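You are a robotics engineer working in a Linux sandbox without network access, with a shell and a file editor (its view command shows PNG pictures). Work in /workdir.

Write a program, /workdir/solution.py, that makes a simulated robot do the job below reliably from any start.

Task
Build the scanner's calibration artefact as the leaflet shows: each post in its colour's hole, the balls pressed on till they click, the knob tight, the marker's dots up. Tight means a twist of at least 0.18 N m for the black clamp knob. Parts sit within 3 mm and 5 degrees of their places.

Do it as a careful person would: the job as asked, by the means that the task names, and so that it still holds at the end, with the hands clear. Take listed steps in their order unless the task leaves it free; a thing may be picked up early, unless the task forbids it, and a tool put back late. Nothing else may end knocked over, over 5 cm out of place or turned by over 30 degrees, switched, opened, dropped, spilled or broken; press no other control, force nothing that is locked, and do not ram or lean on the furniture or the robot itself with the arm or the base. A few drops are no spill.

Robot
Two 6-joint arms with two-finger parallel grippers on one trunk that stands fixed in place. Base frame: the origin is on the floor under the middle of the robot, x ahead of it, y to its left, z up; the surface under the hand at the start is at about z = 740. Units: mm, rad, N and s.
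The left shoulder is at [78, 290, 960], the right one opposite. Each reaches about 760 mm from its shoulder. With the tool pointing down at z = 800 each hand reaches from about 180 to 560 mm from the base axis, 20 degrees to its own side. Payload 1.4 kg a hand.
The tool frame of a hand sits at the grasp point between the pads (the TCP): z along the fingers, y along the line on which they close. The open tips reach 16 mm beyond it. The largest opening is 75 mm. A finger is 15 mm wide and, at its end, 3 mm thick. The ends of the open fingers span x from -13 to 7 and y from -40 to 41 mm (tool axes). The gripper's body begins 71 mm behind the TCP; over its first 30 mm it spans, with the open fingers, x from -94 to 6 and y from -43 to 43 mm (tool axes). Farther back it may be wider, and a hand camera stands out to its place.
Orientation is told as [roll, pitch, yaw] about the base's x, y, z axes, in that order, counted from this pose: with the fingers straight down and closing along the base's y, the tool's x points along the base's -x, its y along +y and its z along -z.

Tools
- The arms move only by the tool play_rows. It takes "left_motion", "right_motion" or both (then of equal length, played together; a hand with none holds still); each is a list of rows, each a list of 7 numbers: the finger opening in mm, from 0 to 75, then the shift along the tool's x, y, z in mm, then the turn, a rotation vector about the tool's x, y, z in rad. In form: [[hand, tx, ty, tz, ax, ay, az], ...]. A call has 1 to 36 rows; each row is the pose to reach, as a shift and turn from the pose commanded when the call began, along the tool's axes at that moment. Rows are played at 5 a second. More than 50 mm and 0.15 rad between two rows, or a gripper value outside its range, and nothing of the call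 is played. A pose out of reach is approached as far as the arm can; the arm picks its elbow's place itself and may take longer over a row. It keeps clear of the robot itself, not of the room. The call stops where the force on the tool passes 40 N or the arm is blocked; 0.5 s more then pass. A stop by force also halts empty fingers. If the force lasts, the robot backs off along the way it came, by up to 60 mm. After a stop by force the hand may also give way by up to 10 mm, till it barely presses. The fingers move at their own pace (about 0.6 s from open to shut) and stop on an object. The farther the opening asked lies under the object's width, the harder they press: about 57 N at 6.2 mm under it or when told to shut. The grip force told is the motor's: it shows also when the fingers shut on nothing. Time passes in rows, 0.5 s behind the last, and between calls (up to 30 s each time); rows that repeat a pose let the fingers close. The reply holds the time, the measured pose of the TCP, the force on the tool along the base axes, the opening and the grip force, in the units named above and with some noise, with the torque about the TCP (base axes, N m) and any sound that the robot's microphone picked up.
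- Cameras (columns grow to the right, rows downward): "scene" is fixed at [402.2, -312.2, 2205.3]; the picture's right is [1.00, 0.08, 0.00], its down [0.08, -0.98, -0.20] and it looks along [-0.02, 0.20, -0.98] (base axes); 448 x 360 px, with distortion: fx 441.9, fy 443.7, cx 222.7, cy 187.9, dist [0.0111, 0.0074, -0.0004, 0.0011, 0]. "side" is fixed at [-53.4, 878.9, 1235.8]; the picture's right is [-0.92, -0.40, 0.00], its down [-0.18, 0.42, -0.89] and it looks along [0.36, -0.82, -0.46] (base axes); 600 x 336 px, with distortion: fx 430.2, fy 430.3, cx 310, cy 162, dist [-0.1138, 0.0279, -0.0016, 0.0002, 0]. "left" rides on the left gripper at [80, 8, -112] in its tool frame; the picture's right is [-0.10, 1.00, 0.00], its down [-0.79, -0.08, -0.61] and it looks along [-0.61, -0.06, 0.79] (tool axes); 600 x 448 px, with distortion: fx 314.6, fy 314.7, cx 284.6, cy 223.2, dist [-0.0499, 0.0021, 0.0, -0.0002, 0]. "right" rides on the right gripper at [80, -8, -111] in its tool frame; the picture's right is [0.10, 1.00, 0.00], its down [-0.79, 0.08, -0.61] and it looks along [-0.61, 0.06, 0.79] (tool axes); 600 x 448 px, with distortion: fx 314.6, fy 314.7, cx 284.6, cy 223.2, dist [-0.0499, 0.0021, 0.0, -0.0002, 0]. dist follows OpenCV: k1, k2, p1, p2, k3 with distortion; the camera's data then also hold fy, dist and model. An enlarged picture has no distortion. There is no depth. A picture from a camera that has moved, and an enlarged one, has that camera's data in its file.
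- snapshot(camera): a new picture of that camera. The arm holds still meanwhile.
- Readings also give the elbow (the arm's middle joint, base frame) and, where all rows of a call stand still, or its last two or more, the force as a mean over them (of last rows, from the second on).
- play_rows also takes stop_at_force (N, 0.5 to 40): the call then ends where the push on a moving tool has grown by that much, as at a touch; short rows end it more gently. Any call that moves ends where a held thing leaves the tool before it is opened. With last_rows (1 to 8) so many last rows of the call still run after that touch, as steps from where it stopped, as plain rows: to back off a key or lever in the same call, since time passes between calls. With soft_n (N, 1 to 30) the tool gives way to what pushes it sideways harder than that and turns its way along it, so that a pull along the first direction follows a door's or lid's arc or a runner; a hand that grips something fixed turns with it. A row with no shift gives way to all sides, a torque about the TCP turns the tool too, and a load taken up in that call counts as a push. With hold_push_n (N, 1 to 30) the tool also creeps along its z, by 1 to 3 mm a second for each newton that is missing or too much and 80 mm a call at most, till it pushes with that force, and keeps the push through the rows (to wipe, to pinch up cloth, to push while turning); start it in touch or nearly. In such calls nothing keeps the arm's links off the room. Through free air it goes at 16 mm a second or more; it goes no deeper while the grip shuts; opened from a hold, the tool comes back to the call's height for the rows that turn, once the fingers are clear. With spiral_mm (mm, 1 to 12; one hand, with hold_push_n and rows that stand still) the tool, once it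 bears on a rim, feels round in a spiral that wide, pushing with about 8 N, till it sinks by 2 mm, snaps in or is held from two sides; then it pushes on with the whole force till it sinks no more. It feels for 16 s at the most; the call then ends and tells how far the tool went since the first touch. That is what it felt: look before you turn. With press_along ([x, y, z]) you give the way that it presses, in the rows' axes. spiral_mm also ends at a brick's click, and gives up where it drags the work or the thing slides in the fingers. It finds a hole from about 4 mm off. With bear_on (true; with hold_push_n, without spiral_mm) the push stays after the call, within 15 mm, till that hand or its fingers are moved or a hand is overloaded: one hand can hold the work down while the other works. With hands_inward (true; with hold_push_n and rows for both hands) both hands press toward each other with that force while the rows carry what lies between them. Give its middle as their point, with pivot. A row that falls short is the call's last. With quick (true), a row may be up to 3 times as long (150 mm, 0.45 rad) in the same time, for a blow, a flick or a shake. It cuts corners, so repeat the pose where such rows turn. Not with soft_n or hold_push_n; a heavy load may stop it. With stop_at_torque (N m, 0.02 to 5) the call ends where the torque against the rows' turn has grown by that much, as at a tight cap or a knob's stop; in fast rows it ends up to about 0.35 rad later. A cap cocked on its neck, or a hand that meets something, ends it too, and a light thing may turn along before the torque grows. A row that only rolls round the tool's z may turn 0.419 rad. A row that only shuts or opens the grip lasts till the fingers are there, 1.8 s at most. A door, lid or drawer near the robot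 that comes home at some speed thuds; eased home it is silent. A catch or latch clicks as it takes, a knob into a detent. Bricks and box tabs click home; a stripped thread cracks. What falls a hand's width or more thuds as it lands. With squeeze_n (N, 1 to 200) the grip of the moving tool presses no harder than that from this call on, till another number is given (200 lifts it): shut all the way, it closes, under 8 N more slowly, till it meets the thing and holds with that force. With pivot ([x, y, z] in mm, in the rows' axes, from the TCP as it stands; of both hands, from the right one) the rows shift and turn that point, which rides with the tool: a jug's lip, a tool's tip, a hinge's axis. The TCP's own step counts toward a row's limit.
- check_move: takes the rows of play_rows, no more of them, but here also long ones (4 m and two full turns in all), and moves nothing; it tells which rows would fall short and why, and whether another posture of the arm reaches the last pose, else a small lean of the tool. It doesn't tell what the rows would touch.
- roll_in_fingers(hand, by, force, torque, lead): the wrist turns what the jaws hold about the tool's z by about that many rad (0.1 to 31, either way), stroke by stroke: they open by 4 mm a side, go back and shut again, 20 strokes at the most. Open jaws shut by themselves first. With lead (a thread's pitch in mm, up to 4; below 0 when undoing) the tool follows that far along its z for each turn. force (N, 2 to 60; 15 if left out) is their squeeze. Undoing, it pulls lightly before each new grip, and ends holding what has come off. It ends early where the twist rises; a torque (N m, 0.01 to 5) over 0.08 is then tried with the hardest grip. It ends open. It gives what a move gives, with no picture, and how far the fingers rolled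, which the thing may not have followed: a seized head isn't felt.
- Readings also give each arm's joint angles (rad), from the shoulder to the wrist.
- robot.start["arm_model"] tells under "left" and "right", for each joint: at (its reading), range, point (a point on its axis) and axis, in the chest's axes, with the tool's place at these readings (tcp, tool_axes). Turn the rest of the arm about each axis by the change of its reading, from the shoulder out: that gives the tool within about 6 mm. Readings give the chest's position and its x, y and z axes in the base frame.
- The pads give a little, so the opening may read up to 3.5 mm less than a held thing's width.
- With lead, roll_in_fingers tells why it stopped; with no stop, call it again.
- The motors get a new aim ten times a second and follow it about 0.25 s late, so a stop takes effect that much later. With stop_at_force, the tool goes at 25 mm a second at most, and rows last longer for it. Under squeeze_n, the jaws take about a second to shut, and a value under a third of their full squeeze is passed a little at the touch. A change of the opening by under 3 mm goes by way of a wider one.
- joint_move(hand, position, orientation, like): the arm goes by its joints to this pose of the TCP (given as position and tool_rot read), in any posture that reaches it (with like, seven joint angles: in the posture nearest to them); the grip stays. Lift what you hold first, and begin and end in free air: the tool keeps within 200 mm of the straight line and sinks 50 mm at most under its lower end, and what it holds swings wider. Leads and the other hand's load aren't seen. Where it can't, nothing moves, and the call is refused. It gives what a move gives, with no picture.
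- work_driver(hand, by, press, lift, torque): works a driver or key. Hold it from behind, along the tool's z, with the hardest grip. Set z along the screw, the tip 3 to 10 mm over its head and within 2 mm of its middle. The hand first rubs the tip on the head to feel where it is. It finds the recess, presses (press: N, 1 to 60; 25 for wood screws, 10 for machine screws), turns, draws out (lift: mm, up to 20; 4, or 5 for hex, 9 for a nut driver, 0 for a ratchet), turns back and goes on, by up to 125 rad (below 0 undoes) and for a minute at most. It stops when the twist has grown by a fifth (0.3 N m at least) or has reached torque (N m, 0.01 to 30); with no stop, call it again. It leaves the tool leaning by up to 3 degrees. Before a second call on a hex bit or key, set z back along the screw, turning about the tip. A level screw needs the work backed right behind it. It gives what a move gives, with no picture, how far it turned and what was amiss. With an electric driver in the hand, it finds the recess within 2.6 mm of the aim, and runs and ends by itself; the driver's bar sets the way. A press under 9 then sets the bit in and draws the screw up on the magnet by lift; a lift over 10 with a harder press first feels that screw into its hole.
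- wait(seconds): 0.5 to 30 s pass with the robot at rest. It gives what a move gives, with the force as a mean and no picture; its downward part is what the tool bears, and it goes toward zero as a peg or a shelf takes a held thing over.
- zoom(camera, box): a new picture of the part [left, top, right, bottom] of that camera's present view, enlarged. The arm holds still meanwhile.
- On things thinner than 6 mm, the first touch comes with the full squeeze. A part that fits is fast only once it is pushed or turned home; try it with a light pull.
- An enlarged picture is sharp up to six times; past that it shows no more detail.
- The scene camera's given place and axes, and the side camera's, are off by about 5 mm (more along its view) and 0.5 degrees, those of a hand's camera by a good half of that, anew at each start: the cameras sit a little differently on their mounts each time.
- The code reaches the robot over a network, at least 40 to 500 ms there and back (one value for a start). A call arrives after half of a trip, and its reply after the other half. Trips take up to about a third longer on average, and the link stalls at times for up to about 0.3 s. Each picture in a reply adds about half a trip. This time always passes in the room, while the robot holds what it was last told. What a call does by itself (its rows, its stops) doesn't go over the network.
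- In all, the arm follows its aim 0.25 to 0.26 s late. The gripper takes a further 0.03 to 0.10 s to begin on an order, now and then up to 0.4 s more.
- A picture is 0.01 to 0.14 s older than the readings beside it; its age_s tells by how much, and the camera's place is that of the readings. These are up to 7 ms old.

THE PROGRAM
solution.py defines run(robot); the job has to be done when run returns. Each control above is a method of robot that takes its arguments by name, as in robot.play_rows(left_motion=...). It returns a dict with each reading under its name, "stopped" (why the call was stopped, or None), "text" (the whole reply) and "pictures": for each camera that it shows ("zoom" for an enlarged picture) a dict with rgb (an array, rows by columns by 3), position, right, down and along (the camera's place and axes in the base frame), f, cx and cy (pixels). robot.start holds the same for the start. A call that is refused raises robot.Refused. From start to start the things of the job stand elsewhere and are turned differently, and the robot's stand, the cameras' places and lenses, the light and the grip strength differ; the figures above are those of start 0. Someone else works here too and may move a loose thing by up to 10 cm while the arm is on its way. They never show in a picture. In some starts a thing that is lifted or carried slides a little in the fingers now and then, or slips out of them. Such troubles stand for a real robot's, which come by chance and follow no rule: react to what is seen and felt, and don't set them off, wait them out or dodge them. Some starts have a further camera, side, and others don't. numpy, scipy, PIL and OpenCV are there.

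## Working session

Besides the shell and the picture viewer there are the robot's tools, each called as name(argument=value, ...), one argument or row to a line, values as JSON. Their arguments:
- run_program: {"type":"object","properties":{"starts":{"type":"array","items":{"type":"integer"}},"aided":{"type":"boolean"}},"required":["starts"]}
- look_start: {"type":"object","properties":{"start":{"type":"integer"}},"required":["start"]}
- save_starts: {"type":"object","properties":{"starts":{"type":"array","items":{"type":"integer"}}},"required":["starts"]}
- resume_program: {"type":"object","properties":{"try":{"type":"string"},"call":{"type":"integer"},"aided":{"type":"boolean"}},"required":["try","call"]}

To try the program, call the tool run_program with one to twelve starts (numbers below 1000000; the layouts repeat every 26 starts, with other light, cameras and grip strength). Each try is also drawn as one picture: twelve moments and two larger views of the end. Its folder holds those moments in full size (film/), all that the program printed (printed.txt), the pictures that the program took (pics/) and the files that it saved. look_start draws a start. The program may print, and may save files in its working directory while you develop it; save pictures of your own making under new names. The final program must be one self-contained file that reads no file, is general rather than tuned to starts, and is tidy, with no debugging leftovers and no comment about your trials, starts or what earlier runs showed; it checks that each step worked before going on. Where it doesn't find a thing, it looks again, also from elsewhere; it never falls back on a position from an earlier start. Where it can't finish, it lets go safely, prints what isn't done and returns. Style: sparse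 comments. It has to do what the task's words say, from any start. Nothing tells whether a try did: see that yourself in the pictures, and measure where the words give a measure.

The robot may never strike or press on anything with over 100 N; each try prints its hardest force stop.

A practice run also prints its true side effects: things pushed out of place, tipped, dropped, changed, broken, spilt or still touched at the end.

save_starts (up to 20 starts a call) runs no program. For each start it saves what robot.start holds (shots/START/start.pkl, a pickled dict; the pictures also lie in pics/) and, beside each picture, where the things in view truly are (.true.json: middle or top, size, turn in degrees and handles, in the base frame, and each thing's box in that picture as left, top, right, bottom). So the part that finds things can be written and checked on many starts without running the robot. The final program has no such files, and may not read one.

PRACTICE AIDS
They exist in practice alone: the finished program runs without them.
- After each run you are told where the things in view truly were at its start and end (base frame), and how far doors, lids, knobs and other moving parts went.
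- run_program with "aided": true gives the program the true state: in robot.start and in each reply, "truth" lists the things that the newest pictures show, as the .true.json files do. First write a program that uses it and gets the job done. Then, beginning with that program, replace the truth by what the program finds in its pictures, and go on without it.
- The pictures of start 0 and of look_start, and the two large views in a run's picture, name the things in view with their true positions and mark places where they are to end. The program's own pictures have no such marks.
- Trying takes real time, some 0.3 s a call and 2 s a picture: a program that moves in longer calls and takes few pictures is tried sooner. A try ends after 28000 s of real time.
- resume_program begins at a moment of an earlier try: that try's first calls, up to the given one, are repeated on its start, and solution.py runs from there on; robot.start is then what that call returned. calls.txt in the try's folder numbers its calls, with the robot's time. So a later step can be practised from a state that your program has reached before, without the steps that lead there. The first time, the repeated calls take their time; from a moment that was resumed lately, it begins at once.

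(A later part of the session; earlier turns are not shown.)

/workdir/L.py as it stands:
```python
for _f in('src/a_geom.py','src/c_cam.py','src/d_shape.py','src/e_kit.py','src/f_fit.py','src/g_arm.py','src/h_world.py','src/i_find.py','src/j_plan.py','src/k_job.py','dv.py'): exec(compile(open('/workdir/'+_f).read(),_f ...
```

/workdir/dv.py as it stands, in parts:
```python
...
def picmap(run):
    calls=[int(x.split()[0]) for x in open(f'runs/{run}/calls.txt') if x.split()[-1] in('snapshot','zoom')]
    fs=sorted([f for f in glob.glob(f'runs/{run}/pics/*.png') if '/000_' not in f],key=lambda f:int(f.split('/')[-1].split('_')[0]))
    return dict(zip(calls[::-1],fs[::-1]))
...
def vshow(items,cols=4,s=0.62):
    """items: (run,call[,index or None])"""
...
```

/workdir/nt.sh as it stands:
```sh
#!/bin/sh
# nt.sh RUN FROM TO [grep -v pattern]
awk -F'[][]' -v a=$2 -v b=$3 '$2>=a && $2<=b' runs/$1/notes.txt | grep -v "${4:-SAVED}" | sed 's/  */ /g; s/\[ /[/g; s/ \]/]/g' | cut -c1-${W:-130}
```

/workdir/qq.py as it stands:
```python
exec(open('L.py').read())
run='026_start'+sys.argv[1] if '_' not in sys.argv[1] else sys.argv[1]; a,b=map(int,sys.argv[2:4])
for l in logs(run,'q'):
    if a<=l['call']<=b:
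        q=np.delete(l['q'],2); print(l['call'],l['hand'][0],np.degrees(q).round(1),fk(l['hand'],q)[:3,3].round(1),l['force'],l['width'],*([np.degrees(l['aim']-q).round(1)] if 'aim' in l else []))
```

View /workdir/v/a.png

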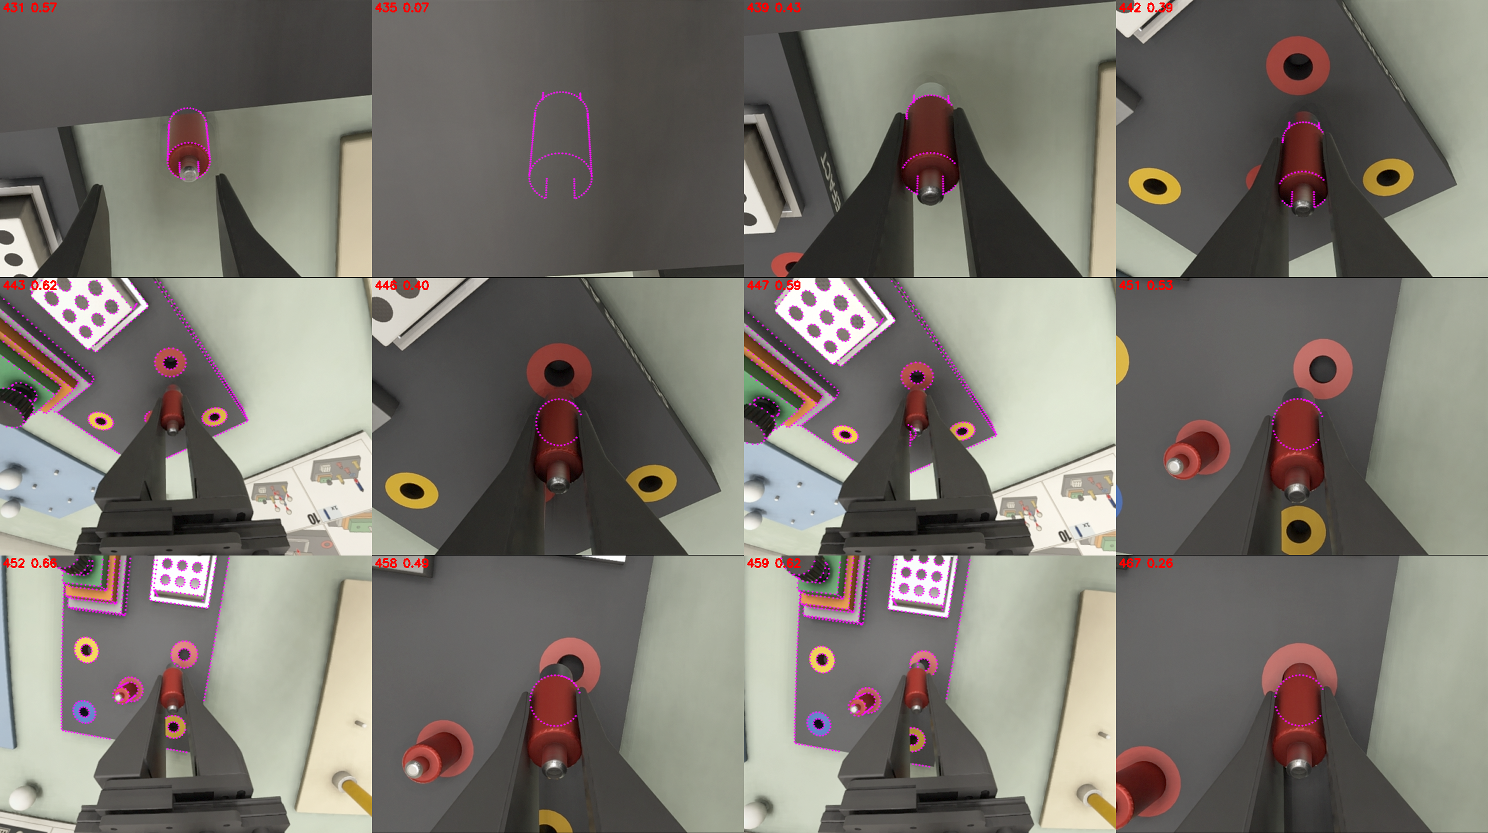

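```bash
cd /workdir; cat src/f_fit.py; cat src/d_shape.py | sed -n 1,154p
```

```text
# Pictures: colours, and fitting a shape's edges to them.

HUES = {"red": -8.0, "orange": -53.0, "yellow": -76.0, "green": -143.0, "blue": 128.0}
TINTS = {"table": (-0.06, -0.075), "pale": (0.0, 0.0), "beige": (0.06, -0.145), "sky": (-0.135, 0.14)}


def ramp(x, low, high):
    return np.clip((x - low) / (high - low), 0, 1)


def chroma(rgb):
    L = np.log(rgb.astype(np.float32) + 8)
    return np.stack([L[..., 0] - L[..., 1], L[..., 2] - L[..., 1]], -1)


def colour_cast(rgb):
    """A camera's colour cast, from the pale green of the table."""
    px = rgb.reshape(-1, 3)
    c = chroma(px[(px.min(1) > 70) & (px.max(1) < 245)])
    c = c[(c.sum(1) < -0.07) & (c[:, 0] < 0.06)]
    counts, a, b = np.histogram2d(*c.T, bins=60, range=[[-0.4, 0.2], [-0.45, 0.15]])
    i, j = np.unravel_index(ndimage.gaussian_filter(counts, 1.2).argmax(), counts.shape)
    return np.array([a[i], b[j]]) + 0.005 - TINTS["table"]


def colour_map(rgb, cast, gain, name):
    """How much each pixel looks like the named colour, from 0 to 1."""
    c = chroma(rgb) - cast.astype(np.float32)
    strength, level = np.hypot(c[..., 0], c[..., 1]), gain * rgb.mean(-1)
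    if name == "dark":
        return ramp(level, 135, 85) * ramp(strength, 0.5, 0.3)
    if name in TINTS:
        off = np.hypot(c[..., 0] - TINTS[name][0], c[..., 1] - TINTS[name][1])
        glare = ramp(rgb.min(-1), 232, 246) * (name == "pale")
        return np.maximum(ramp(level, 55, 95) * ramp(off, 0.09, 0.035), glare)
    off = np.abs(wrap(np.degrees(np.arctan2(c[..., 1], c[..., 0])) - HUES[name], 360.0))
    strength = strength + 0.15 * ramp(level, 105, 85) * (name == "blue")
    return ramp(strength, 0.22, 0.6) * ramp(off, 32, 14) * ramp(rgb.max(-1), 15, 35)


def sample(image, uv):
    uv = uv.astype(np.float32)
    return cv2.remap(image, uv[..., 0], uv[..., 1], cv2.INTER_LINEAR, borderMode=cv2.BORDER_REPLICATE)


class Picture(View):
    def __init__(self, data, cast):
        super().__init__(data)
        self.cast, self.gain, self.maps = cast, data.get("gain", 1.0), {}
        self.smooth = cv2.GaussianBlur(self.rgb.astype(np.float32), (0, 0), 0.8)
        self.vivid = self.smooth + 3 * cv2.GaussianBlur(self.smooth - self.smooth.mean(-1, keepdims=True), (0, 0), 0.8)

    def colour(self, name):
        if name not in self.maps:
            self.maps[name] = colour_map(self.smooth, self.cast, self.gain, name).astype(np.float32)
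        return self.maps[name]

    def cue(self, name):
        """A map that rises toward the named colour; a white thing in shade is still less green than the table."""
        if name != "pale":
            return self.colour(name)
        if "warm" not in self.maps:
            warmth = np.clip(chroma(self.smooth)[..., 0] - self.cast[0], -0.1, 0.03) / 0.07
            self.maps["warm"] = np.float32(0.5 * self.colour(name) + warmth)
        return self.maps["warm"]

    def grain(self):
        """Edge direction at each pixel, as a vector at twice its angle, at most 1 long."""
        if "grain" not in self.maps:
            gx, gy = (cv2.Sobel(self.vivid, -1, i, 1 - i) / 8 for i in (1, 0))
            v = np.dstack([(gx * gx - gy * gy).mean(-1), 2 * (gx * gy).mean(-1)])
            floor = (1.5 + 0.015 * self.smooth.mean(-1)) ** 2
            self.maps["grain"] = v / (np.linalg.norm(v, axis=-1) + floor)[..., None]
        return self.maps["grain"]


class Trace:
    """The edges of a shape at pose T (camera axes) as a picture should show them."""

    def __init__(self, picture, shape, T, others, pixels=5.0):
        self.picture = picture
        self.scale = picture.f[0] / max(norm(apply(T, shape.middle)), 60.0)
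        P, along, across, sides = shape.edges(inv(T)[:3, 3], max(pixels / self.scale, shape.reach / 40))
        Q = apply(T, P)
        keep = picture.inside(picture.pixel(Q), 4) & (Q[:, 2] > 30)
        for other, S in others:
            back = inv(S)
            for s in (-1.2, 1.2):
                keep &= other.first_hit(back[:3, 3], apply(back @ T, P + s * across))[0] > 0.99
        self.P, self.sides = P[keep], [side[keep] for side in sides]
        self.uv = picture.pixel(Q[keep])
        tangent = unit(picture.pixel(apply(T, self.P + 0.1 * along[keep])) - self.uv)
        normal = tangent[:, ::-1] * [1, -1]
        sign = ((picture.pixel(apply(T, self.P + 0.1 * across[keep])) - self.uv) * normal).sum(1)
        self.normal = normal * np.sign(sign)[:, None]
        self.outer = self.sides[0] != self.sides[1]

    def colour_terms(self):
        for name in set(self.sides[0]) | set(self.sides[1]):
            sign = (self.sides[1] == name) * 1.0 - (self.sides[0] == name)
            if name and sign.any():
                yield name, sign

    def shifts(self, reach):
        """Score of each shift of the whole trace in the picture, and those shifts."""
        stride = max(1.0, reach / 20)
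        axis = np.arange(-reach, reach + 0.1, stride)
        grid = np.stack(np.meshgrid(axis, axis), -1).reshape(-1, 2)
        blur = max(stride, 0.7 * self.scale, 1.0)
        pick = slice(None, None, 1 + len(self.uv) // 160)
        uv, n = self.uv[pick, None] + grid, self.normal[pick]
        double = np.c_[n[:, 0] ** 2 - n[:, 1] ** 2, 2 * n[:, 0] * n[:, 1]]
        score = (sample(cv2.GaussianBlur(self.picture.grain(), (0, 0), blur), uv) * double[:, None]).sum((0, 2))
        for name, sign in self.colour_terms():
            image = cv2.GaussianBlur(self.picture.cue(name), (0, 0), blur * 0.7)
            d = 1.5 * blur * n[:, None]
            score += 0.7 * sign[pick] @ (sample(image, uv + d) - sample(image, uv - d))
        return score / len(n), grid

    def peaks(self, reach, count=4):
        """Offsets and strengths of the best edges found across each point."""
        t = np.arange(-int(reach) - 4, int(reach) + 5.0)
        uv = self.uv[:, None] + t[:, None] * self.normal[:, None]
        line = sample(self.picture.vivid, uv)
        slope = np.sqrt((((line[:, 2:] - line[:, :-2]) / 2) ** 2).mean(-1))[:, 2:-2]
        hint = np.zeros(slope.shape)
        for name, sign in self.colour_terms():
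            m = sample(self.picture.cue(name), uv)
            hint += np.maximum(sign[:, None] * (m[:, 6:] - m[:, :-6]), -1.0 * (name != "pale"))
        floor = 1.0 + 0.012 * line.mean(-1)[:, 3:-3]
        strength = slope / (slope + floor) * np.where(self.outer[:, None], 0.55 + 0.45 * np.clip(hint * 1.5, -1, 1), 0.7)
        a, b, c = slope[:, :-2], slope[:, 1:-1], slope[:, 2:]
        strength = np.where((b > a) & (b >= c), strength[:, 1:-1], 0)
        offset = t[4:-4] + 0.5 * (a - c) / np.minimum(a - 2 * b + c, -1e-6)
        best = np.argsort(-strength, 1)[:, :count]
        return np.take_along_axis(offset, best, 1).clip(-reach - 1, reach + 1), np.take_along_axis(strength, best, 1)


class Fit:
    """The pose of a shape in a camera's axes, drawn from a guess to the edges in its pictures.

    sigma is the guess's doubt (shift and turn, along the shape's axes, about its middle); others hide it.
    """

    def __init__(self, pictures, shape, guess, sigma, others=(), search=0.0):
        self.pictures, self.shape, self.others = pictures, shape, others
        self.middle = pose(shape.middle)
        self.guess, self.T = guess, guess
        self.prior = np.diag(np.asarray(sigma, float) ** -2) if np.ndim(sigma) == 1 else np.linalg.inv(sigma)
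        self.support, self.count, self.info = 0.0, 0, self.prior
        if search:
            self.shift(search)
        for reach in (3.0, 1.5, 0.6, 0.0):
            self.settle(reach)

    def shift(self, search):
        trace = Trace(self.pictures[0], self.shape, self.T, self.others)
        if len(trace.P) > 8:
            reach = search * trace.scale
            score, grid = trace.shifts(reach)
            d = grid[np.argmax(score - 0.03 * (grid ** 2).sum(1) / reach ** 2)]
            mid = trace.uv.mean(0)
            self.T = pose(R=swing(trace.picture.ray(mid), trace.picture.ray(mid + d))) @ self.T

    def moved(self, x):
        return self.T @ self.middle @ twist(x) @ inv(self.middle)

    def settle(self, reach):
        rows = []
        for picture in self.pictures:
            trace = Trace(picture, self.shape, self.T, self.others)
            if len(trace.P) > 3:
                slopes = [((picture.pixel(apply(self.moved(x), trace.P)) - trace.uv) * trace.normal).sum(1) / x.sum()
                          for x in np.diag([0.01] * 3 + [1e-4] * 3)]
                pixels = max(reach * trace.scale, 2.5)
                rows.append((np.array(slopes).T, *trace.peaks(pixels), np.full(len(trace.P), pixels)))
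        if not rows:
            self.support, self.count = 0.0, 0
            return
        J, offset, strength, pixels = (np.concatenate(r) for r in zip(*rows))
        away = gap(self.guess @ self.middle, self.T @ self.middle)
        x, each = np.zeros(6), np.arange(len(J))
        for share in (0.8, 0.6, 0.45, 0.35, 0.3, 0.3):
            spread = share * pixels
            weight = strength * np.exp(-0.5 * ((offset - (J @ x)[:, None]) / spread[:, None]) ** 2)
            best = weight.argmax(1)
            w = weight[each, best] ** 2 / spread ** 2 * 0.5
            self.info = J.T @ (J * w[:, None]) + self.prior
            x = np.linalg.solve(self.info, J.T @ (w * offset[each, best]) - self.prior @ away)
        self.T = self.moved(x)
        self.support, self.count = float(weight[each, best].mean()), len(J)


def steps(a, b, step):
    n = max(2, int(round(norm(np.subtract(b, a)) / step)))
    return np.linspace(a, b, 2 * n + 1)[1::2]


class Hull:
    def __init__(self, corners, colour=None, lines=()):
        self.corners, self.colour, self.ends = np.array(corners, float), colour, lines
        self.planes = np.unique(ConvexHull(self.corners).equations.round(5), axis=0)
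        self.lines = [(self.corners[i], self.corners[j]) for i, j in lines]

    def moved(self, d):
        return Hull(self.corners + d, self.colour, self.ends)

    def distance(self, P):
        return (P @ self.planes[:, :3].T + self.planes[:, 3]).max(-1)

    def cut(self, eye, rays, grow=0.0):
        return clip_rays(self.planes, eye, rays, grow)

    def outline(self, eye, step):
        runs = [(steps(a, b, step), unit(b - a)) for a, b in self.lines]
        return [(P, np.broadcast_to(d, P.shape)) for P, d in runs]

    def skin(self):
        return np.vstack([self.corners] + [steps(a, b, 8.0) for a, b in self.lines])


class Rod:
    """An upright cylinder; edges names its drawn edges: bottom, side, top."""

    def __init__(self, radius, low, high, colour=None, at=(0, 0), edges="bst"):
        self.radius, self.low, self.high, self.colour, self.edges = radius, low, high, colour, edges
        self.at = np.array([*at, 0.0])
        self.planes = np.array([[0, 0, -1.0, low], [0, 0, 1.0, -high]])

    def moved(self, d):
        return Rod(self.radius, self.low + d[2], self.high + d[2], self.colour, (self.at + d)[:2], self.edges)

    def distance(self, P):
        d = np.linalg.norm((P - self.at)[..., :2], axis=-1) - self.radius
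        return np.maximum(d, np.maximum(self.low - P[..., 2], P[..., 2] - self.high))

    def cut(self, eye, rays, grow=0.0):
        a, b = clip_rays(self.planes, eye, rays, grow)
        c, d = clip_round((eye - self.at)[:2], rays[:, :2], self.radius + grow)
        return np.maximum(a, c), np.minimum(b, d)

    def outline(self, eye, step):
        if self.high - self.low < 1 and unit(eye - self.at - self.high * UP)[2] < 0.13:
            return []
        runs = [circle(self.at + z * UP, UP, self.radius, step)
                for z, name in ((self.low, "b"), (self.high, "t")) if name in self.edges]
        e = (eye - self.at)[:2]
        if "s" in self.edges and norm(e) > 1.2 * self.radius:
            for s in (-1, 1):
                a = np.arctan2(e[1], e[0]) + s * np.arccos(self.radius / norm(e))
                foot = self.at + self.radius * np.array([np.cos(a), np.sin(a), 0])
                P = steps(foot + self.low * UP, foot + self.high * UP, step)
                runs.append((P, np.broadcast_to(UP, P.shape)))
        return runs

    def skin(self):
        levels = np.linspace(self.low, self.high, 2 + int((self.high - self.low) / 8))
        return np.vstack([circle(self.at + z * UP, UP, self.radius, 6.0, 8)[0] for z in levels])


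class Globe:
    def __init__(self, radius, at, colour=None):
        self.radius, self.at, self.colour = radius, np.array(at, float), colour

    def moved(self, d):
        return Globe(self.radius, self.at + d, self.colour)

    def distance(self, P):
        return np.linalg.norm(P - self.at, axis=-1) - self.radius

    def cut(self, eye, rays, grow=0.0):
        return clip_round(eye - self.at, rays, self.radius + grow)

    def outline(self, eye, step):
        e = eye - self.at
        k = (self.radius / norm(e)) ** 2
        return [circle(self.at + k * e, e, self.radius * np.sqrt(1 - k), step)]

    def skin(self):
        return self.at + self.radius * directions(70)


def directions(count):
    z, a = np.linspace(-1, 1, count), np.pi * (3 - np.sqrt(5)) * np.arange(count)
    return np.c_[np.sqrt(1 - z * z) * np.cos(a), np.sqrt(1 - z * z) * np.sin(a), z]


def circle(at, axis, radius, step, least=12):
    a = np.linspace(0, 2 * np.pi, max(least, int(2 * np.pi * radius / step)), endpoint=False)[:, None]
    u, v = swing(UP, axis).T[:2]
    return at + radius * (np.cos(a) * u + np.sin(a) * v), np.cos(a) * v - np.sin(a) * u


def clip_rays(planes, eye, rays, grow):
    speed = rays @ planes[:, :3].T
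    speed[np.abs(speed) < 1e-9] = 1e-9
    t = (grow - planes[:, :3] @ eye - planes[:, 3]) / speed
    return np.where(speed < 0, t, -np.inf).max(1), np.where(speed > 0, t, np.inf).min(1)


def clip_round(eye, rays, radius):
    a, b = (rays * rays).sum(1) + 1e-12, rays @ eye
    root = b * b - a * (eye @ eye - radius ** 2)
    half = np.sqrt(np.maximum(root, 0))
    return np.where(root > 0, (-b - half) / a, np.inf), (-b + half) / a


def box(low, high, colour=None, edges="bst"):
    corners = list(itertools.product(*zip(low, high)))
    lines = {"b": [(0, 2), (2, 6), (6, 4), (4, 0)], "s": [(0, 1), (2, 3), (4, 5), (6, 7)],
             "t": [(1, 3), (3, 7), (7, 5), (5, 1)]}
    return Hull(corners, colour, [line for name in edges for line in lines[name]])


def disc(radius, z, colour, at):
    return Rod(radius, z - 0.5, z, colour, at, "t")


class Shape:
    def __init__(self, solids, middle=0.0):
        self.solids, self.middle = solids, middle * UP
        self.skin = np.vstack([s.skin() for s in solids])
        self.reach = np.linalg.norm(self.skin - self.middle, axis=1).max()

    def distance(self, P):
        return np.min([s.distance(P) for s in self.solids], 0)

    def first_hit(self, eye, P, grow=0.0):
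        """Where the rays to P first meet the shape (1 is at P), and on which solid."""
        cuts = [s.cut(eye, P - eye, grow) for s in self.solids]
        t = np.array([np.where((a < b) & (b > 0), a, np.inf) for a, b in cuts])
        return t.min(0), t.argmin(0)

    def colours(self, eye, P):
        t, solid = self.first_hit(eye, P)
        return t, np.where(np.isfinite(t), np.array([s.colour or "" for s in self.solids])[solid], "")

    def edges(self, eye, step):
        """Edge points seen from eye, the way across each, and the colours on its two sides."""
        runs = [run for s in self.solids for run in s.outline(eye, step)]
        P, along = np.vstack([r[0] for r in runs]), np.vstack([r[1] for r in runs])
        across = np.cross(along, unit(P - eye))
        keep = (self.first_hit(eye, P, -0.2)[0] > 1) & (np.linalg.norm(across, axis=1) > 0.25)
        P, along, across = P[keep], along[keep], unit(across[keep])
        return P, along, across, [self.colours(eye, P + s * across)[1] for s in (-0.6, 0.6)]
```

```bash
cd /workdir; cat src/i_find.py; W=140 ./nt.sh 029_start32 455 600 "SAVED\|SYNC\|CREPT\|base "
```

```text
# Finding the kit in a picture from above.

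def stitch(whole, tiles):
    """One large picture without distortion, from a camera's picture and its enlargements."""
    f = float(np.median([tile.f[0] for tile in tiles]))
    corners = np.vstack([tile.ray([[0, 0], tile.size - 1])[:, :2] * f for tile in tiles])
    low, high = corners.min(0).round(), corners.max(0).round()
    uv = np.dstack(np.meshgrid(np.arange(low[0], high[0]), np.arange(low[1], high[1])))
    rays = np.dstack([uv / f, np.ones(uv.shape[:2])])
    coarse = sample(whole.rgb, whole.pixel(rays)).astype(np.float32)
    total, weights = 1e-3 * coarse, np.full(uv.shape[:2], 1e-3)
    for tile in tiles:
        at = tile.pixel(rays)
        weight = np.clip(np.minimum(at, tile.size - 1 - at).min(-1), 0, 8)
        part = cv2.remap(tile.rgb, *np.float32(at).transpose(2, 0, 1), cv2.INTER_CUBIC, borderMode=cv2.BORDER_REPLICATE)
        plain = (weight > 0) & (part.max(-1) < 245) & (coarse.max(-1) < 245)
        gain = np.median(coarse[plain].mean(-1) / (part[plain].mean(-1) + 1e-3)) if plain.any() else 1.0
        total, weights = total + part * (gain * weight)[..., None], weights + weight
    rgb = np.float32(total / weights[..., None])
    return dict(rgb=rgb, gain=160 / np.median(rgb[weights > 1]), f=f, cx=-low[0], cy=-low[1],
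                position=whole.T[:3, 3], right=whole.T[:3, 0], down=whole.T[:3, 1], along=whole.T[:3, 2])


class Chart:
    """A picture redrawn as a map of the plane at height z; columns are x, rows are y."""

    def __init__(self, picture, z, step):
        self.z, self.step = z, step
        self.xy = np.dstack(np.meshgrid(np.arange(120, 800, step), np.arange(-720, 720, step)))
        P = apply(inv(picture.T), np.dstack([self.xy, np.full(self.xy.shape[:2], z)]))
        uv = picture.pixel(P)
        self.seen = np.float32(picture.inside(uv) & (P[..., 2] > 0))
        rgb = sample(cv2.GaussianBlur(picture.smooth, (0, 0), 0.3 * step), uv)
        self.flat = Picture(dict(rgb=rgb, gain=picture.gain, f=1, cx=0, cy=0, position=UP,
                                 right=(1, 0, 0), down=(0, 1, 0), along=UP), picture.cast)
        self.grain = cv2.GaussianBlur(self.flat.grain() * self.seen[..., None], (0, 0), 0.7)

    def match(self, shape, T):
        """How well the shape, posed as T above the origin, fits at each point of the map."""
        n = int(np.abs(apply(T, shape.skin)[:, :2]).max() / self.step) + 4
        eye = apply(inv(T), [0, 0, 1e4])
        P, _, across, _ = shape.edges(eye, self.step)
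        P, across = apply(T, P), unit((across @ T[:3, :3].T)[:, :2])
        low = P[:, 2] < self.z + 25
        kernel = np.zeros((2 * n + 1, 2 * n + 1, 2), np.float32)
        double = np.c_[across[:, 0] ** 2 - across[:, 1] ** 2, 2 * across[:, 0] * across[:, 1]]
        np.add.at(kernel, tuple((P[low, 1::-1] / self.step + n).round().astype(int).T), double[low] / low.sum())
        heat = sum(cv2.filter2D(self.grain[..., k], -1, kernel[..., k]) for k in (0, 1))
        cells = np.dstack([*np.meshgrid(*[np.arange(-n, n + 1) * self.step] * 2), np.full(kernel.shape[:2], self.z)])
        names = shape.colours(eye, apply(inv(T), cells.reshape(-1, 3)))[1]
        colours = set(names) - {""}
        for name in colours:
            mask = np.float32(names == name).reshape(kernel.shape[:2])
            rim = cv2.dilate(mask, np.ones((7, 7))) - cv2.dilate(mask, np.ones((3, 3)))
            kernel = mask / mask.sum() - 0.5 * rim / max(rim.sum(), 1)
            heat += cv2.filter2D(self.flat.colour(name) * self.seen, -1, kernel) / len(colours)
        return heat


def likeness(picture, shape, T, others=()):
    """How well the picture shows the shape's colours at pose T (camera axes), where no other thing explains them."""
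    uv = picture.pixel(apply(T, shape.skin))
    uv = np.dstack(np.meshgrid(*np.linspace(uv.min(0), uv.max(0), 40).T)).reshape(-1, 2)
    uv = uv[picture.inside(uv)]
    if not len(uv):
        return 0.0
    rays, back = picture.ray(uv), inv(T)
    t, names = shape.colours(back[:3, 3], apply(back, rays))
    news = np.ones(len(uv))
    for other, S in others:
        depth, behind = other.colours(inv(S)[:3, 3], apply(inv(S), rays))
        news[behind == names] = 0.3
        names[depth < t] = ""
    shares = [(sample(picture.colour(name), uv[None])[0] * news)[names == name].mean()
              for name in set(names) - {""} if (names == name).sum() > 12]
    return float(np.mean(shares)) if shares else 0.0


def ground(things, P, solids=None):
    """Height of whatever lies under the points; solids=1 leaves out what stands up from a plate."""
    z = np.full(len(P), TABLE_Z)
    for thing in things:
        back = inv(thing.T)
        eye = apply(back, [*P[:, :2].mean(0), 1e5])
        for solid in thing.shape.solids[:solids]:
            enter, leave = solid.cut(eye, apply(back, P * [1, 1, 0]) - eye)
            z = np.where(enter < leave, np.maximum(z, 1e5 * (1 - enter)), z)
    return z


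def resting(kind, R, xy, supports):
    """The pose of a part, turned by R, with its middle over xy and lying on the supports."""
    shape = SHAPES[kind]
    P = (shape.skin - shape.middle) @ R.T
    foot = np.array([*xy, 0.0])
    if is_round(kind):
        z = ground(supports, foot + circle(np.zeros(3), UP, 5, 5, 8)[0], 1)
        foot[2] = np.median(z)
    else:
        sole = P[P[:, 2] < P[:, 2].min() + 1]
        sole = np.vstack([sole * k for k in (1, 0.85, 0.7, 0.5, 0.3)])
        A = np.c_[sole[:, :2], np.ones(len(sole))]
        a, b, foot[2] = optimize.linprog([0, 0, 1], -A, -ground(supports, sole + foot), bounds=(None, None)).x
        R = swing(UP, [-a, -b, 1]) @ R
    return pose(foot - P[:, 2].min() * UP - R @ shape.middle, R)


def doubt(T, shift, lift, tilt, spin):
    """Covariance of a pose that is sure to these amounts along and about the room's axes."""
    R = np.kron(np.eye(2), T[:3, :3])
    return R.T @ np.diag(np.square([shift, shift, lift, tilt, tilt, spin])) @ R


def peaks(heat, count, apart):
    heat, found = heat.copy(), []
    for _ in range(count):
        row, column = np.unravel_index(heat.argmax(), heat.shape)
        found.append((row, column))
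        cv2.circle(heat, (int(column), int(row)), int(apart), -9.0, -1)
    return found


def find(picture, kind, count, known, rests=None):
    """The likeliest things of a kind in a picture, with their scores; known things hide or carry them."""
    shape, camera = SHAPES[kind], inv(picture.T)
    loose = family(kind) in RESTS
    step, pitch = (1.5, 10) if loose else (3.0, 2)
    others = [(t.shape, camera @ t.T) for t in known]
    supports = [t for t in known if family(t.kind) in ("tray", "base")]
    found = []
    for R in rests or [np.eye(3)]:
        if loose:
            T = resting(kind, R, (0, 0), [])
            z = 4 + (apply(T, shape.middle)[2] if is_round(kind) else apply(T, shape.skin)[:, 2].max())
        else:
            T = pose([0, 0, TABLE_Z + PLATE * (kind == "base")])
            z = apply(T, shape.middle)[2]
        span = {"base": (0, 360), "tray": (-30, 30), "leaflet": (-30, 30)}.get(family(kind), (0, 180))
        yaws = np.radians(np.arange(*span, pitch + (kind == "base")))
        if is_round(kind) and abs(R[2, 2]) > 0.99:
            yaws = yaws[:1]
        chart = Chart(picture, z, step)
        heat, best = np.full(chart.seen.shape, -9.0, np.float32), np.zeros(chart.seen.shape)
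        for yaw in yaws:
            here = chart.match(shape, pose(R=rz(yaw)) @ T)
            best[here > heat], heat = yaw, np.maximum(heat, here)
        if loose:
            P = np.dstack([chart.xy, np.full(heat.shape, z)]).reshape(-1, 3)
            for t in known:
                if t.kind == "leaflet":
                    back = inv(t.T)
                    heat[np.isfinite(t.shape.first_hit(apply(back, picture.T[:3, 3]), apply(back, P))[0]).reshape(heat.shape)] = -9
        for cell in peaks(heat, count + (6 if loose else 1), 20 / step):
            flips = (0, np.pi) if loose and len(yaws) > 1 and abs(R[2, 2]) < 0.99 else (0,)
            tall = family(kind) == "post" and len(yaws) == 1
            slant = (picture.T[:2, 3] - chart.xy[cell]) / (picture.T[2, 3] - z)
            for flip, rise in itertools.product(flips, (-20, 0, 20) if tall else (0,)):
                turned, xy = rz(best[cell] + flip) @ R, chart.xy[cell] + rise * slant
                S = resting(kind, turned, xy, supports) if loose else pose([*xy, T[2, 3]], turned)
                for search in (8 if tall else 4, 0):
                    fit = Fit([picture], shape, camera @ S, doubt(S, 8, 0.5, 0.01, 0.15), others, search)
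                    S = picture.T @ fit.T
                    if loose:
                        S = resting(kind, rz(turn_of(S[:3, :3] @ turned.T)[2]) @ turned, apply(S, shape.middle)[:2], supports)
                odds = 1.0 if R[2, 2] > 0.99 or family(kind) == "post" else 0.75
                found.append((odds * fit.support * likeness(picture, shape, fit.T, others), Thing(kind, S)))
    kept = []
    for score, thing in sorted(found, key=lambda f: -f[0]):
        if all(norm(thing.middle - t.middle) > 16 for _, t in kept):
            kept.append((score, thing))
    return kept
[455] sight knob 0.32 [1.95 -0.1 1.32] [-0.24 -2.59 0.02]
[456] PLACED 0.32 [-0.14 0.01 2.66 1.43 -1.87 -0.]
[456] STEP 4 marker 24.10 min
[456] plan marker 1.00 31.32 right False (array([296., -113., 751.]), -36)
[462] sight marker 0.07 [0.72 7.33 0.06] [0.03 8.65 -1.02]
[464] sight marker 0.06 [-9.38 -16.53 1.11] [0.71 8.18 0.48]
[466] sight marker 0.06 [18.28 0.61 0.05] [7.76 -0.1 -0.22]
[466] TROUBLE Lost('the marker is not where it was') [([290.0, -189.0, 751.0], -75.0, 0)]
[480] found marker [(0.34, [304.0, -199.0, 751.0], 1), (0.19, [312.0, -209.0, 762.0], 0)]
[480] found red post [(0.56, [410.0, 171.0, 775.0], 1), (0.5, [386.0, 73.0, 766.0], 1), (0.2, [408.0, 175.0, 757.0], 0)]
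[480] found yellow post [(0.64, [493.0, 317.0, 785.0], 1), (0.62, [493.0, 168.0, 786.0], 1), (0.3, [492.0, 322.0, 756.0], 0)]
[480] found blue post [(0.5, [493.0, 243.0, 796.0], 1), (0.17, [488.0, 270.0, 756.0], 0)]
[480] found ball [(0.45, [598.0, -276.0, 760.0], 1), (0.45, [297.0, -520.0, 760.0], 1), (0.45, [453.0, -525.0, 760.0], 1), (0.43, [584.0, -4
[480] plan marker 1.00 6.63 left True (array([304., -199., 751.]), 24)
[484] sight marker 0.60 [-3.73 -8.56 4.59] [-2.15 0.26 0.01]
[484] dots 42.39772 176.92929 True
[484] level 3.40 0.00 True
[484] plan marker 1.00 6.70 left True (array([300., -206., 752.]), 26)
[485] ADRIFT [-0.08 0.9 0.74 -1.68 -0.73 -0.34]
[487] sight marker 0.60 [0.4 0.34 0.82] [0.05 -0.1 0.2]
[487] dots 40.25456 164.10104 True
[487] level 4.28 0.00 True
[491] sight marker 0.57 [-0.45 1.19 -0.67] [-0.22 -0.13 -0.12]
[491] around [-5.36 1.32 -3.23 -0.29 -0.14 -0.08] 479
[494] shut 43.30 [1.07 -0.12 0.69 -0.04 1.1 -0.18]
[496] held 0.57 [0.11 1.57 0.17 0.67 0.16 -0.2]
[499] held 0.58 [0.01 -0.38 -3.48 -2.17 -0.03 -0.21]
[502] put down [365. -180. 740.] 1.00 False -0.47
[505] plan marker 1.00 6.53 left True (array([363., -181., 751.]), 24)
[507] sight marker 0.58 [0.22 -2.81 -0.81] [-1.96 0.12 -0.32]
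[507] dots 42.944794 160.44565 True
[507] level 2.35 0.00 True
[511] sight marker 0.56 [1.7 1.41 0.18] [-0.3 -0.37 0.12]
[511] around [-4.41 -2.33 -2.67 0.05 0.13 -0.03] 477
[514] shut 42.90 [-1.16 -0.48 0.08 -0.57 0.53 -0.03]
[516] held 0.57 [0.03 1.9 -0.16 0.6 0.43 -0.26]
[517] reply play_rows stopped in row 18 (left hand): the held thing left the tool; the commanded pose is now the measured one
[517] TROUBLE Trouble('stopped in row 18 (left hand): the held thing left the tool; the commanded pose is now the measured one') [([512.0, -
[520] TROUBLE Lost('the marker has slipped out') [([512.0, -21.0, 777.0], -32.0, 8)]
[534] found marker [(0.29, [523.0, -31.0, 776.0], 1), (0.14, [484.0, -144.0, 775.0], -1)]
[534] found red post [(0.56, [410.0, 171.0, 775.0], 1), (0.5, [386.0, 73.0, 766.0], 1), (0.2, [408.0, 175.0, 757.0], 0)]
[534] found yellow post [(0.64, [493.0, 317.0, 785.0], 1), (0.62, [493.0, 168.0, 786.0], 1), (0.3, [492.0, 322.0, 756.0], 0)]
[534] found blue post [(0.5, [493.0, 243.0, 796.0], 1), (0.17, [488.0, 270.0, 756.0], 0)]
[534] found ball [(0.44, [598.0, -276.0, 760.0], 1), (0.44, [297.0, -520.0, 760.0], 1), (0.44, [453.0, -525.0, 760.0], 1), (0.42, [547.0, -2
[534] plan marker 1.00 7.11 left True (array([523., -31., 776.]), 25)
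[536] ADRIFT [0.99 -0.13 -0.1 -0.01 0.27 -0.31]
[539] sight marker 0.58 [3.08 0.69 -0.16] [1.48 -2.59 -0.21]
[539] dots 43.513397 198.55002 True
[539] level 2.12 2.59 True
[543] sight marker 0.56 [-0.16 1.13 -0.44] [-0.38 0.02 0.06]
[543] around [-1.38 0.3 -2.38 -0.08 0.19 -0.04] 344
[546] shut 43.10 [0.04 3.21 1.56 -0.54 0.45 -0.05]
[548] held 0.47 [0.16 0.16 0.04 -0.34 -0.13 -0.09]
[550] held 0.52 [-0.18 -0.26 -0.11 -0.03 0.44 -0.6]
[552] put down [305. -120. 740.] 1.00 False 1.62
[555] plan marker 1.00 6.52 left True (array([305., -117., 751.]), 24)
[557] sight marker 0.58 [1.67 -3.29 0.27] [-1.91 0.18 0.9]
[557] dots 45.993946 170.39209 True
[557] level 1.22 0.00 True
[562] sight marker 0.49 [-4.03 -1.12 -0.1] [-0.06 -0.29 -0.7]
[562] around [-1.25 4.08 -1.19 -0.26 0.26 -0.52] 480
[566] shut 43.30 [-2.13 0.53 -0.53 1.1 0.16 -0.62]
[568] held 0.52 [0.21 0.61 0.44 0.36 -0.57 -0.35]
[570] held 0.53 [0.16 0.06 0.13 -0.32 -0.4 0.18]
[572] put down [305. -120. 740.] 1.00 False 1.63
[575] plan marker 1.00 6.53 left True (array([305., -119., 751.]), 24)
[577] sight marker 0.57 [1.77 -2.51 0.64] [-1.7 0.2 0.61]
[577] dots 40.726902 151.95148 True
[577] level 0.97 0.00 True
[581] sight marker 0.49 [1.54 0.93 0.53] [-0.48 -0.09 0.07]
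[581] around [-0.83 -1.37 -0.76 -0.08 0.57 0.09] 479
[583] shut 43.20 [-0.63 -0.49 -0.86 -0.38 0.66 0.06]
[585] held 0.53 [-0.01 1.3 0.31 0.61 0.48 -0.15]
[588] held 0.47 [0.02 0.42 0.36 -0.41 -0.1 0.]
[589] aim [-5.09 3. -22.87] [0. 2.5 0. -0.32 -0.14 -0.44] 0.09
[595] held 0.46 [0.04 0.21 0.05 0.17 -0.15 -0.07]
[596] aim [-2.46 3.74 -9.34] [0. 1. 0. 0.25 0.67 0.44] 0.44
```

```bash
cd /workdir; W=130 ./nt.sh 029_start32 818 880 "SAVED\|SYNC\|CREPT\|base "; echo; W=130 ./nt.sh 029_start31 655 705 "SAVED\|SYNC\|CREPT\|base "; python3 - <<'E'
exec(open('/workdir/L.py').read())
C=[c for c in sorted(picmap('029_start32')) if 826<c<862]; D=[c for c in sorted(picmap('029_start31')) if 664<c<687]; print(C,D)
vshow([('029_start32',c) for c in C[:12]]+[('029_start31',c) for c in D[:8]],5,0.5)
E
```

```text
[823] sight yellow post 0.75 [7.07 12.69 -8.28] [0.07 -0.4 0.]
[823] level -8.32 0.36 True
[823] plan yellow post 1.00 0.86 left True (array([493., 168., 786.]), 18)
[825] sight yellow post 0.74 [7.19 5.49 -1.67] [-0.43 -0.36 0.04]
[825] level -9.17 0.36 True
[825] plan yellow post 1.00 0.86 left True (array([500., 174., 786.]), 18)
[827] sight yellow post 0.75 [-0.99 -0.26 0.44] [0. -0.15 0.07]
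[827] level -8.63 0.36 True
[831] sight yellow post 0.75 [-2.94 -0.03 3.46] [-0.4 -0.81 0.06]
[831] around [-4.09 0.25 2.68 0.25 0.89 -0.03] 179
[833] shut 14.50 [1.95 -0.7 0.51 0.31 2.3 0.04]
[835] held 0.50 [-1.77 0.57 -5.68 1.03 3.4 0.]
[838] held 0.55 [-0.54 0.22 1.42 -0.81 -2.65 0.]
[839] aim [-4.41 1.16 -13.87] [0. 1.58 0. -0.2 -0.59 0.] 3.46
[842] held 0.59 [0.15 -0.08 -0.14 -0.01 0.04 -0.]
[843] aim [-15.96 10.79 -60.72] [0. 6.51 0. 0.77 -0.84 0.] 0.74
[843] TROUBLE Trouble('the yellow post is far from its place') [([482.0, 330.0, 785.0], -90.0, 0), ([448.0, -68.0, 857.0], -124.0,
[848] held 0.62 [0.45 -0.05 0.62 -0.95 -3.1 0.]
[849] aim [-10.01 6.3 -26.67] [0. 2.89 0. 0.63 -0.63 0.] 3.33
[854] held 0.55 [0.38 -0.07 -0.41 0.11 0.12 0.]
[855] aim [-18.79 13.54 -83.25] [0. 8.83 0. 1.22 -0.83 0.] 1.36
[855] TROUBLE Trouble('the yellow post is far from its place') [([482.0, 330.0, 785.0], -90.0, 0), ([451.0, -72.0, 879.0], -124.0,
[859] held 0.67 [1.04 -0.46 -2.61 0.77 2.78 0.]
[863] put down [380. 225. 748.08] 1.00 False -6.76
[866] plan yellow post 1.00 0.85 left True (array([375., 226., 785.]), 18)
[868] sight yellow post 0.77 [3.67 -1.67 -9.02] [-0.41 -0.22 0.01]
[868] level -7.65 0.36 True
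[872] sight yellow post 0.77 [-3.38 0.96 3.56] [-0.03 -0.9 0.13]
[872] around [-1.49 0.42 5.01 -0. 1.16 0.32] 189
[874] shut 14.80 [-0.67 0.64 -0.04 0.01 1.62 0.25]
[876] held 0.67 [0.61 -0.14 -0.04 0.05 0.25 0.]
[879] held 0.52 [-1.27 0.38 0.74 0.35 1.18 0.]
[880] aim [-5.11 3.38 -16.37] [0. 1.83 0. 0.06 -0.29 0.] 0.99

[658] sight ball 0.64 [-0.33 0.74 -0.65] [0.39 0.1 -0.]
[659] PLACED 0.64 [-0.37 0.18 0.91 0.01 0.5 0.]
[659] STEP 12 ball 33.80 min
[659] plan ball 1.00 0.87 left True (array([325., -152., 760.]), 18)
[665] sight ball 0.75 [2.5 -1.52 3.44] [0.08 0.1 0.]
[667] sight ball 0.73 [0.46 0.37 0.66] [0.01 -0.01 0.]
[667] collar 5.34 [-0.17 -0.87 -0.46] [([328.0, -152.0, 758.0], 97.0, 0)]
[669] sight ball 0.70 [-0.7 -0.85 0.72] [-0.13 0.05 0.02]
[669] collar 5.39 [0.76 -0.57 -0.32] [([328.0, -152.0, 758.0], 97.0, 0)]
[671] sight ball 0.07 [-0.61 5.9 -1.52] [-0.01 0. 0.]
[671] collar 5.39 [0.76 -0.57 -0.32] []
[671] level 3.36 0.00 True
[675] sight ball 0.08 [0.76 2.05 -0.65] [0.06 -0.05 0.]
[675] around [1.56 -0.16 -1.51 0.09 0.07 0.05] 171
[677] shut 0.00 [-1.27 0.24 -1.62 0.04 -0.44 -0.02]
[677] TROUBLE Trouble('the fingers missed the ball') [([242.0, 89.0, 758.0], -33.0, 0), ([417.0, 76.0, 810.0], -79.0, 0), ([221.0,
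[680] plan ball 1.00 1.06 left True (array([328., -153., 760.]), 24)
[682] sight ball 0.08 [-7.03 5.85 -2.8] [-0.02 0.01 -0.]
[684] sight ball 0.09 [8.01 -13.86 2.56] [-0. -0.01 -0.]
[686] sight ball 0.09 [-1.86 13.49 -3.39] [0. 0.01 -0.]
[686] TROUBLE Lost('the ball is not where it was') [([242.0, 89.0, 758.0], -33.0, 0), ([417.0, 76.0, 810.0], -79.0, 0), ([221.0, -
[701] found ball [(0.49, [217.0, -265.0, 760.0], 1), (0.45, [407.0, -155.0, 760.0], 1), (0.42, [238.0, 91.0, 760.0], 1), (0.06, [4
[701] plan ball 1.00 0.97 left True (array([407., -155., 760.]), 24)
[705] sight ball 0.57 [2.31 -2.29 -5.48] [0.02 -0.03 -0.]
[827, 831, 835, 838, 839, 842, 843, 848, 849, 854, 855, 859] [665, 667, 669, 671, 675, 682, 684, 686]
```

View /workdir/v/a.png

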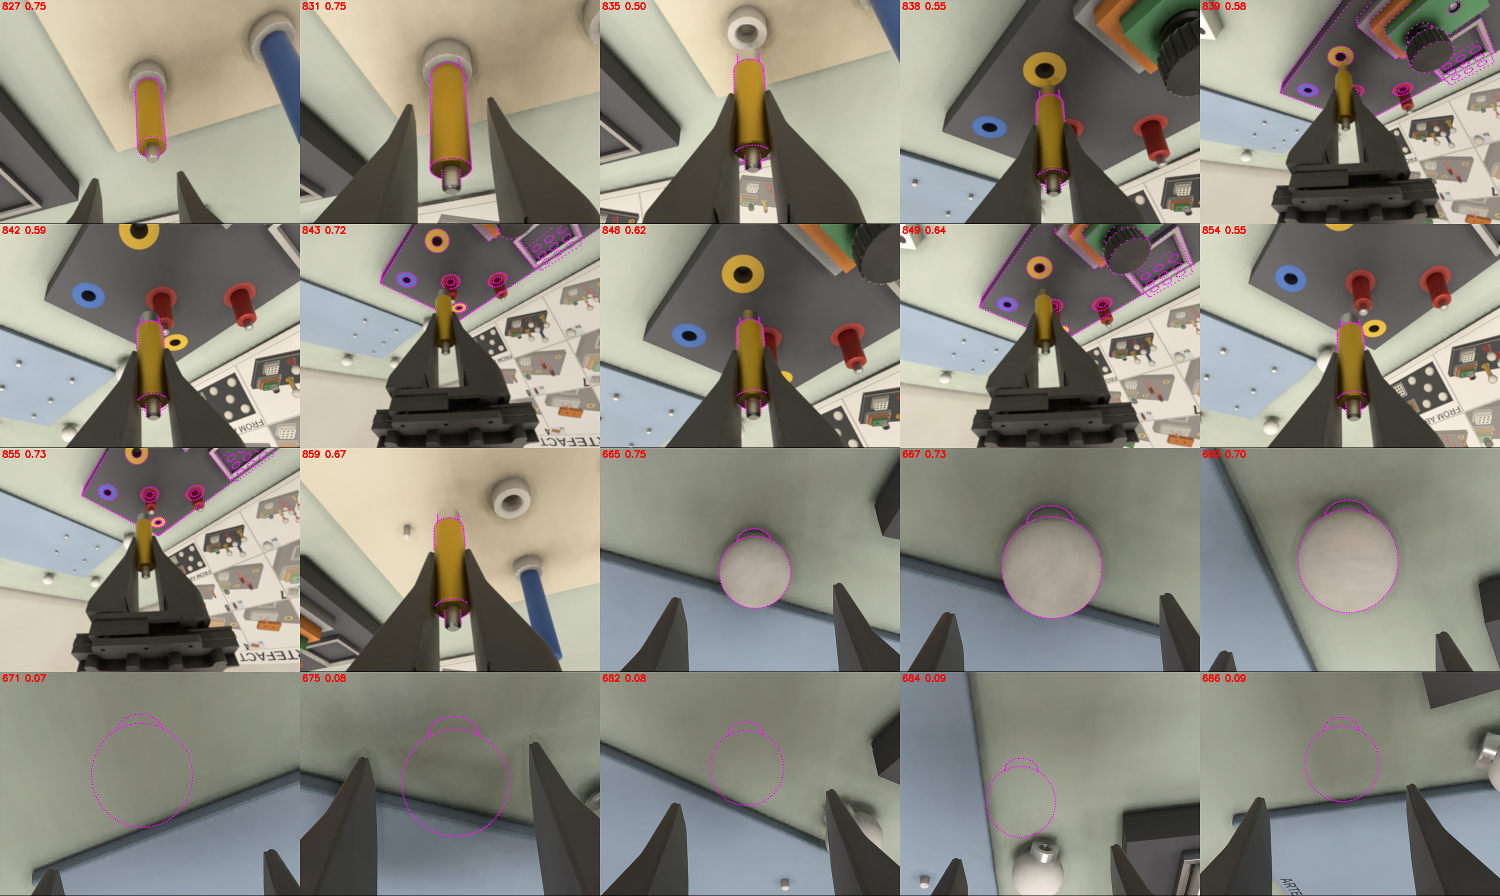

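```bash
cd /workdir; for s in 28 29 30 31 32 33 34 35 39 40 44; do echo "== $s $(grep turning runs/029_start$s/notes.txt | sed 's/  */ /g')"; grep stroke runs/029_start$s/notes.txt | awk '{n++; t=$5; if(t>m && $4<1900)m=t; if(t>0.15) printf "%s/%s:%s(%s) ", int($3),int($4),$5,$6} END{print "| n",n,"maxfree",m}'; done; for x in "32 925 932" "35 657 663" "40 466 473" "44 450 457"; do set -- $x; W=130 ./nt.sh 029_start$1 $2 $3 "SAVED\|SYNC\|CREPT\|base "; python3 qq.py 029_start$1 $(($3-4)) $3; done
```

```text
== 28 [217] turning left [ 36. -90. 42.]
85/2353:0.30(0) 14/2368:0.35(1) 28/2382:0.40(2) | n 58 maxfree 0.15
== 29 [343] turning right [138. -78. 6.]
42/2191:0.30(0) 14/2205:0.41(1) | n 52 maxfree 0.13
== 30 [252] turning right [108. -54. 18.]
85/2191:0.17(0) 128/2234:0.41(0) 14/2249:0.45(1) | n 56 maxfree 0.12
== 31 [239] turning right [144. -72. 12.]
42/2191:0.24(0) 14/2205:0.43(1) | n 52 maxfree 0.12
== 32 [302] turning left [ 66. -144. 12.]
85/2185:0.31(0) 14/2200:0.30(1) 28/2214:0.50(2) | n 54 maxfree 0.12
== 33 [192] turning left [ 60. -168. 0.]
171/2223:0.48(0) 14/2238:0.61(1) | n 59 maxfree 0.10
== 34 [201] turning left [ 78. -150. 0.]
42/2322:0.19(0) 85/2365:0.43(0) 14/2380:0.56(1) | n 63 maxfree 0.12
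== 35 [282] turning left [ 12. -72. 42.]
42/2226:0.54(0) 14/2241:0.25(1) 28/2255:0.54(2) | n 55 maxfree 0.11
== 39 [252] turning right [ 96. -30. 30.]
42/2184:0.18(0) 85/2227:0.66(0) 14/2242:0.50(1) | n 54 maxfree 0.11
== 40 [225] turning right [102. -60. 18.]
85/2191:0.23(0) 14/2206:0.30(1) 28/2220:0.51(2) | n 56 maxfree 0.12
== 44 [190] turning left [ 60. -162. 0.]
171/2169:0.21(0) 214/2212:0.51(0) 14/2227:0.52(1) | n 60 maxfree 0.15
[926] pecked [-1.19 1.03 -2.64]
[928] sink -12.95 0.05 0
[929] pressed 6
[930] reply play_rows stopped in row 5 (left hand): the arm was blocked; the commanded pose is now the measured one
[930] pressed 14
[932] held 0.58 [-1.09 0.05 0.45 0.04 -0.22 0.]
928 l [41.4 63.5 52.6 20.6 87.1  0.6] [ 530.5 -127.   819.1] [4.3, -4.2, 0.1] 14.6
929 l [41.4 63.3 53.6 19.9 86.9  0.4] [ 529.2 -126.3  816.3] [5.3, -4.4, 7.0] 14.6
930 l [41.5 63.2 53.6 19.8 87.   0.5] [ 529.2 -127.1  817.6] [1.6, -1.5, 2.5] 14.6
931 l [41.5 63.1 53.6 19.7 87.   0.5] [ 529.7 -127.5  819.1] [-6.6, 7.0, -0.5] 14.6
[657] sink -10.07 2.93 1
[659] sink -11.08 1.92 1
[660] pressed 6
[661] reply play_rows stopped in row 5 (left hand): the arm was blocked; the commanded pose is now the measured one
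[661] pressed 14
[663] held 0.54 [-0.66 -0.09 0.15 0.05 0.2 -0.]
659 l [20.8 59.1 63.5 21.7 85.7  0.5] [606.6  78.7 794.1] [-2.3, 0.9, -2.0] 14.7
660 l [20.9 59.3 63.5 21.9 85.8  0.4] [605.   78.3 791.5] [-6.8, 3.1, 3.5] 14.7
661 l [20.7 59.3 63.5 21.8 85.7  0.4] [606.2  80.2 791.7] [-0.9, -0.4, 2.5] 14.7
662 l [20.7 59.2 63.4 21.8 85.7  0.4] [606.8  79.9 793.2] [1.9, -0.8, -0.4] 14.7
[467] sink -10.83 2.17 2
[469] sink -11.39 1.61 3
[470] pressed 6
[471] reply play_rows stopped in row 5 (left hand): the arm was blocked; the commanded pose is now the measured one
[471] pressed 14
[473] held 0.52 [0.11 -0.22 0.14 -0.3 -0.09 0.]
469 l [34.5 43.6 96.8 -5.  88.8 -2.2] [505.7  -8.4 798.8] [-1.0, 0.9, -0.3] 14.4
470 l [34.5 43.8 96.8 -4.9 88.7 -2.2] [504.9  -8.3 797.1] [-3.0, 1.9, 5.4] 14.4
471 l [34.6 43.7 96.8 -5.  88.7 -2.2] [504.6  -9.4 797.8] [0.2, 0.6, 2.7] 14.4
472 l [34.5 43.6 96.7 -5.  88.7 -2.2] [505.8  -8.9 799.1] [-0.9, 0.7, 0.7] 14.4
[451] sink -8.02 4.98 0
[453] sink -13.08 -0.08 0
[454] pressed 6
[455] reply play_rows stopped in row 5 (right hand): the arm was blocked; the commanded pose is now the measured one
[455] pressed 14
[457] held 0.60 [-0.43 0.13 -1.37 0.15 2.46 0.01]
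453 r [ 43.1  39.7 117.1 -27.   50.3 -27.2] [348.7  94.3 793.9] [0.5, 0.6, -1.1] 14.5
454 r [ 43.1  39.8 117.2 -26.9  50.5 -27.3] [348.1  93.1 791.9] [0.6, 1.8, 4.7] 14.5
455 r [ 43.1  39.8 117.2 -27.   50.4 -27.2] [348.2  93.4 792.2] [-0.2, -0.1, 1.0] 14.5
456 r [ 43.2  39.7 117.1 -27.1  50.3 -27.3] [348.2  95.1 794.1] [-0.4, 0.4, -0.7] 14.5
```

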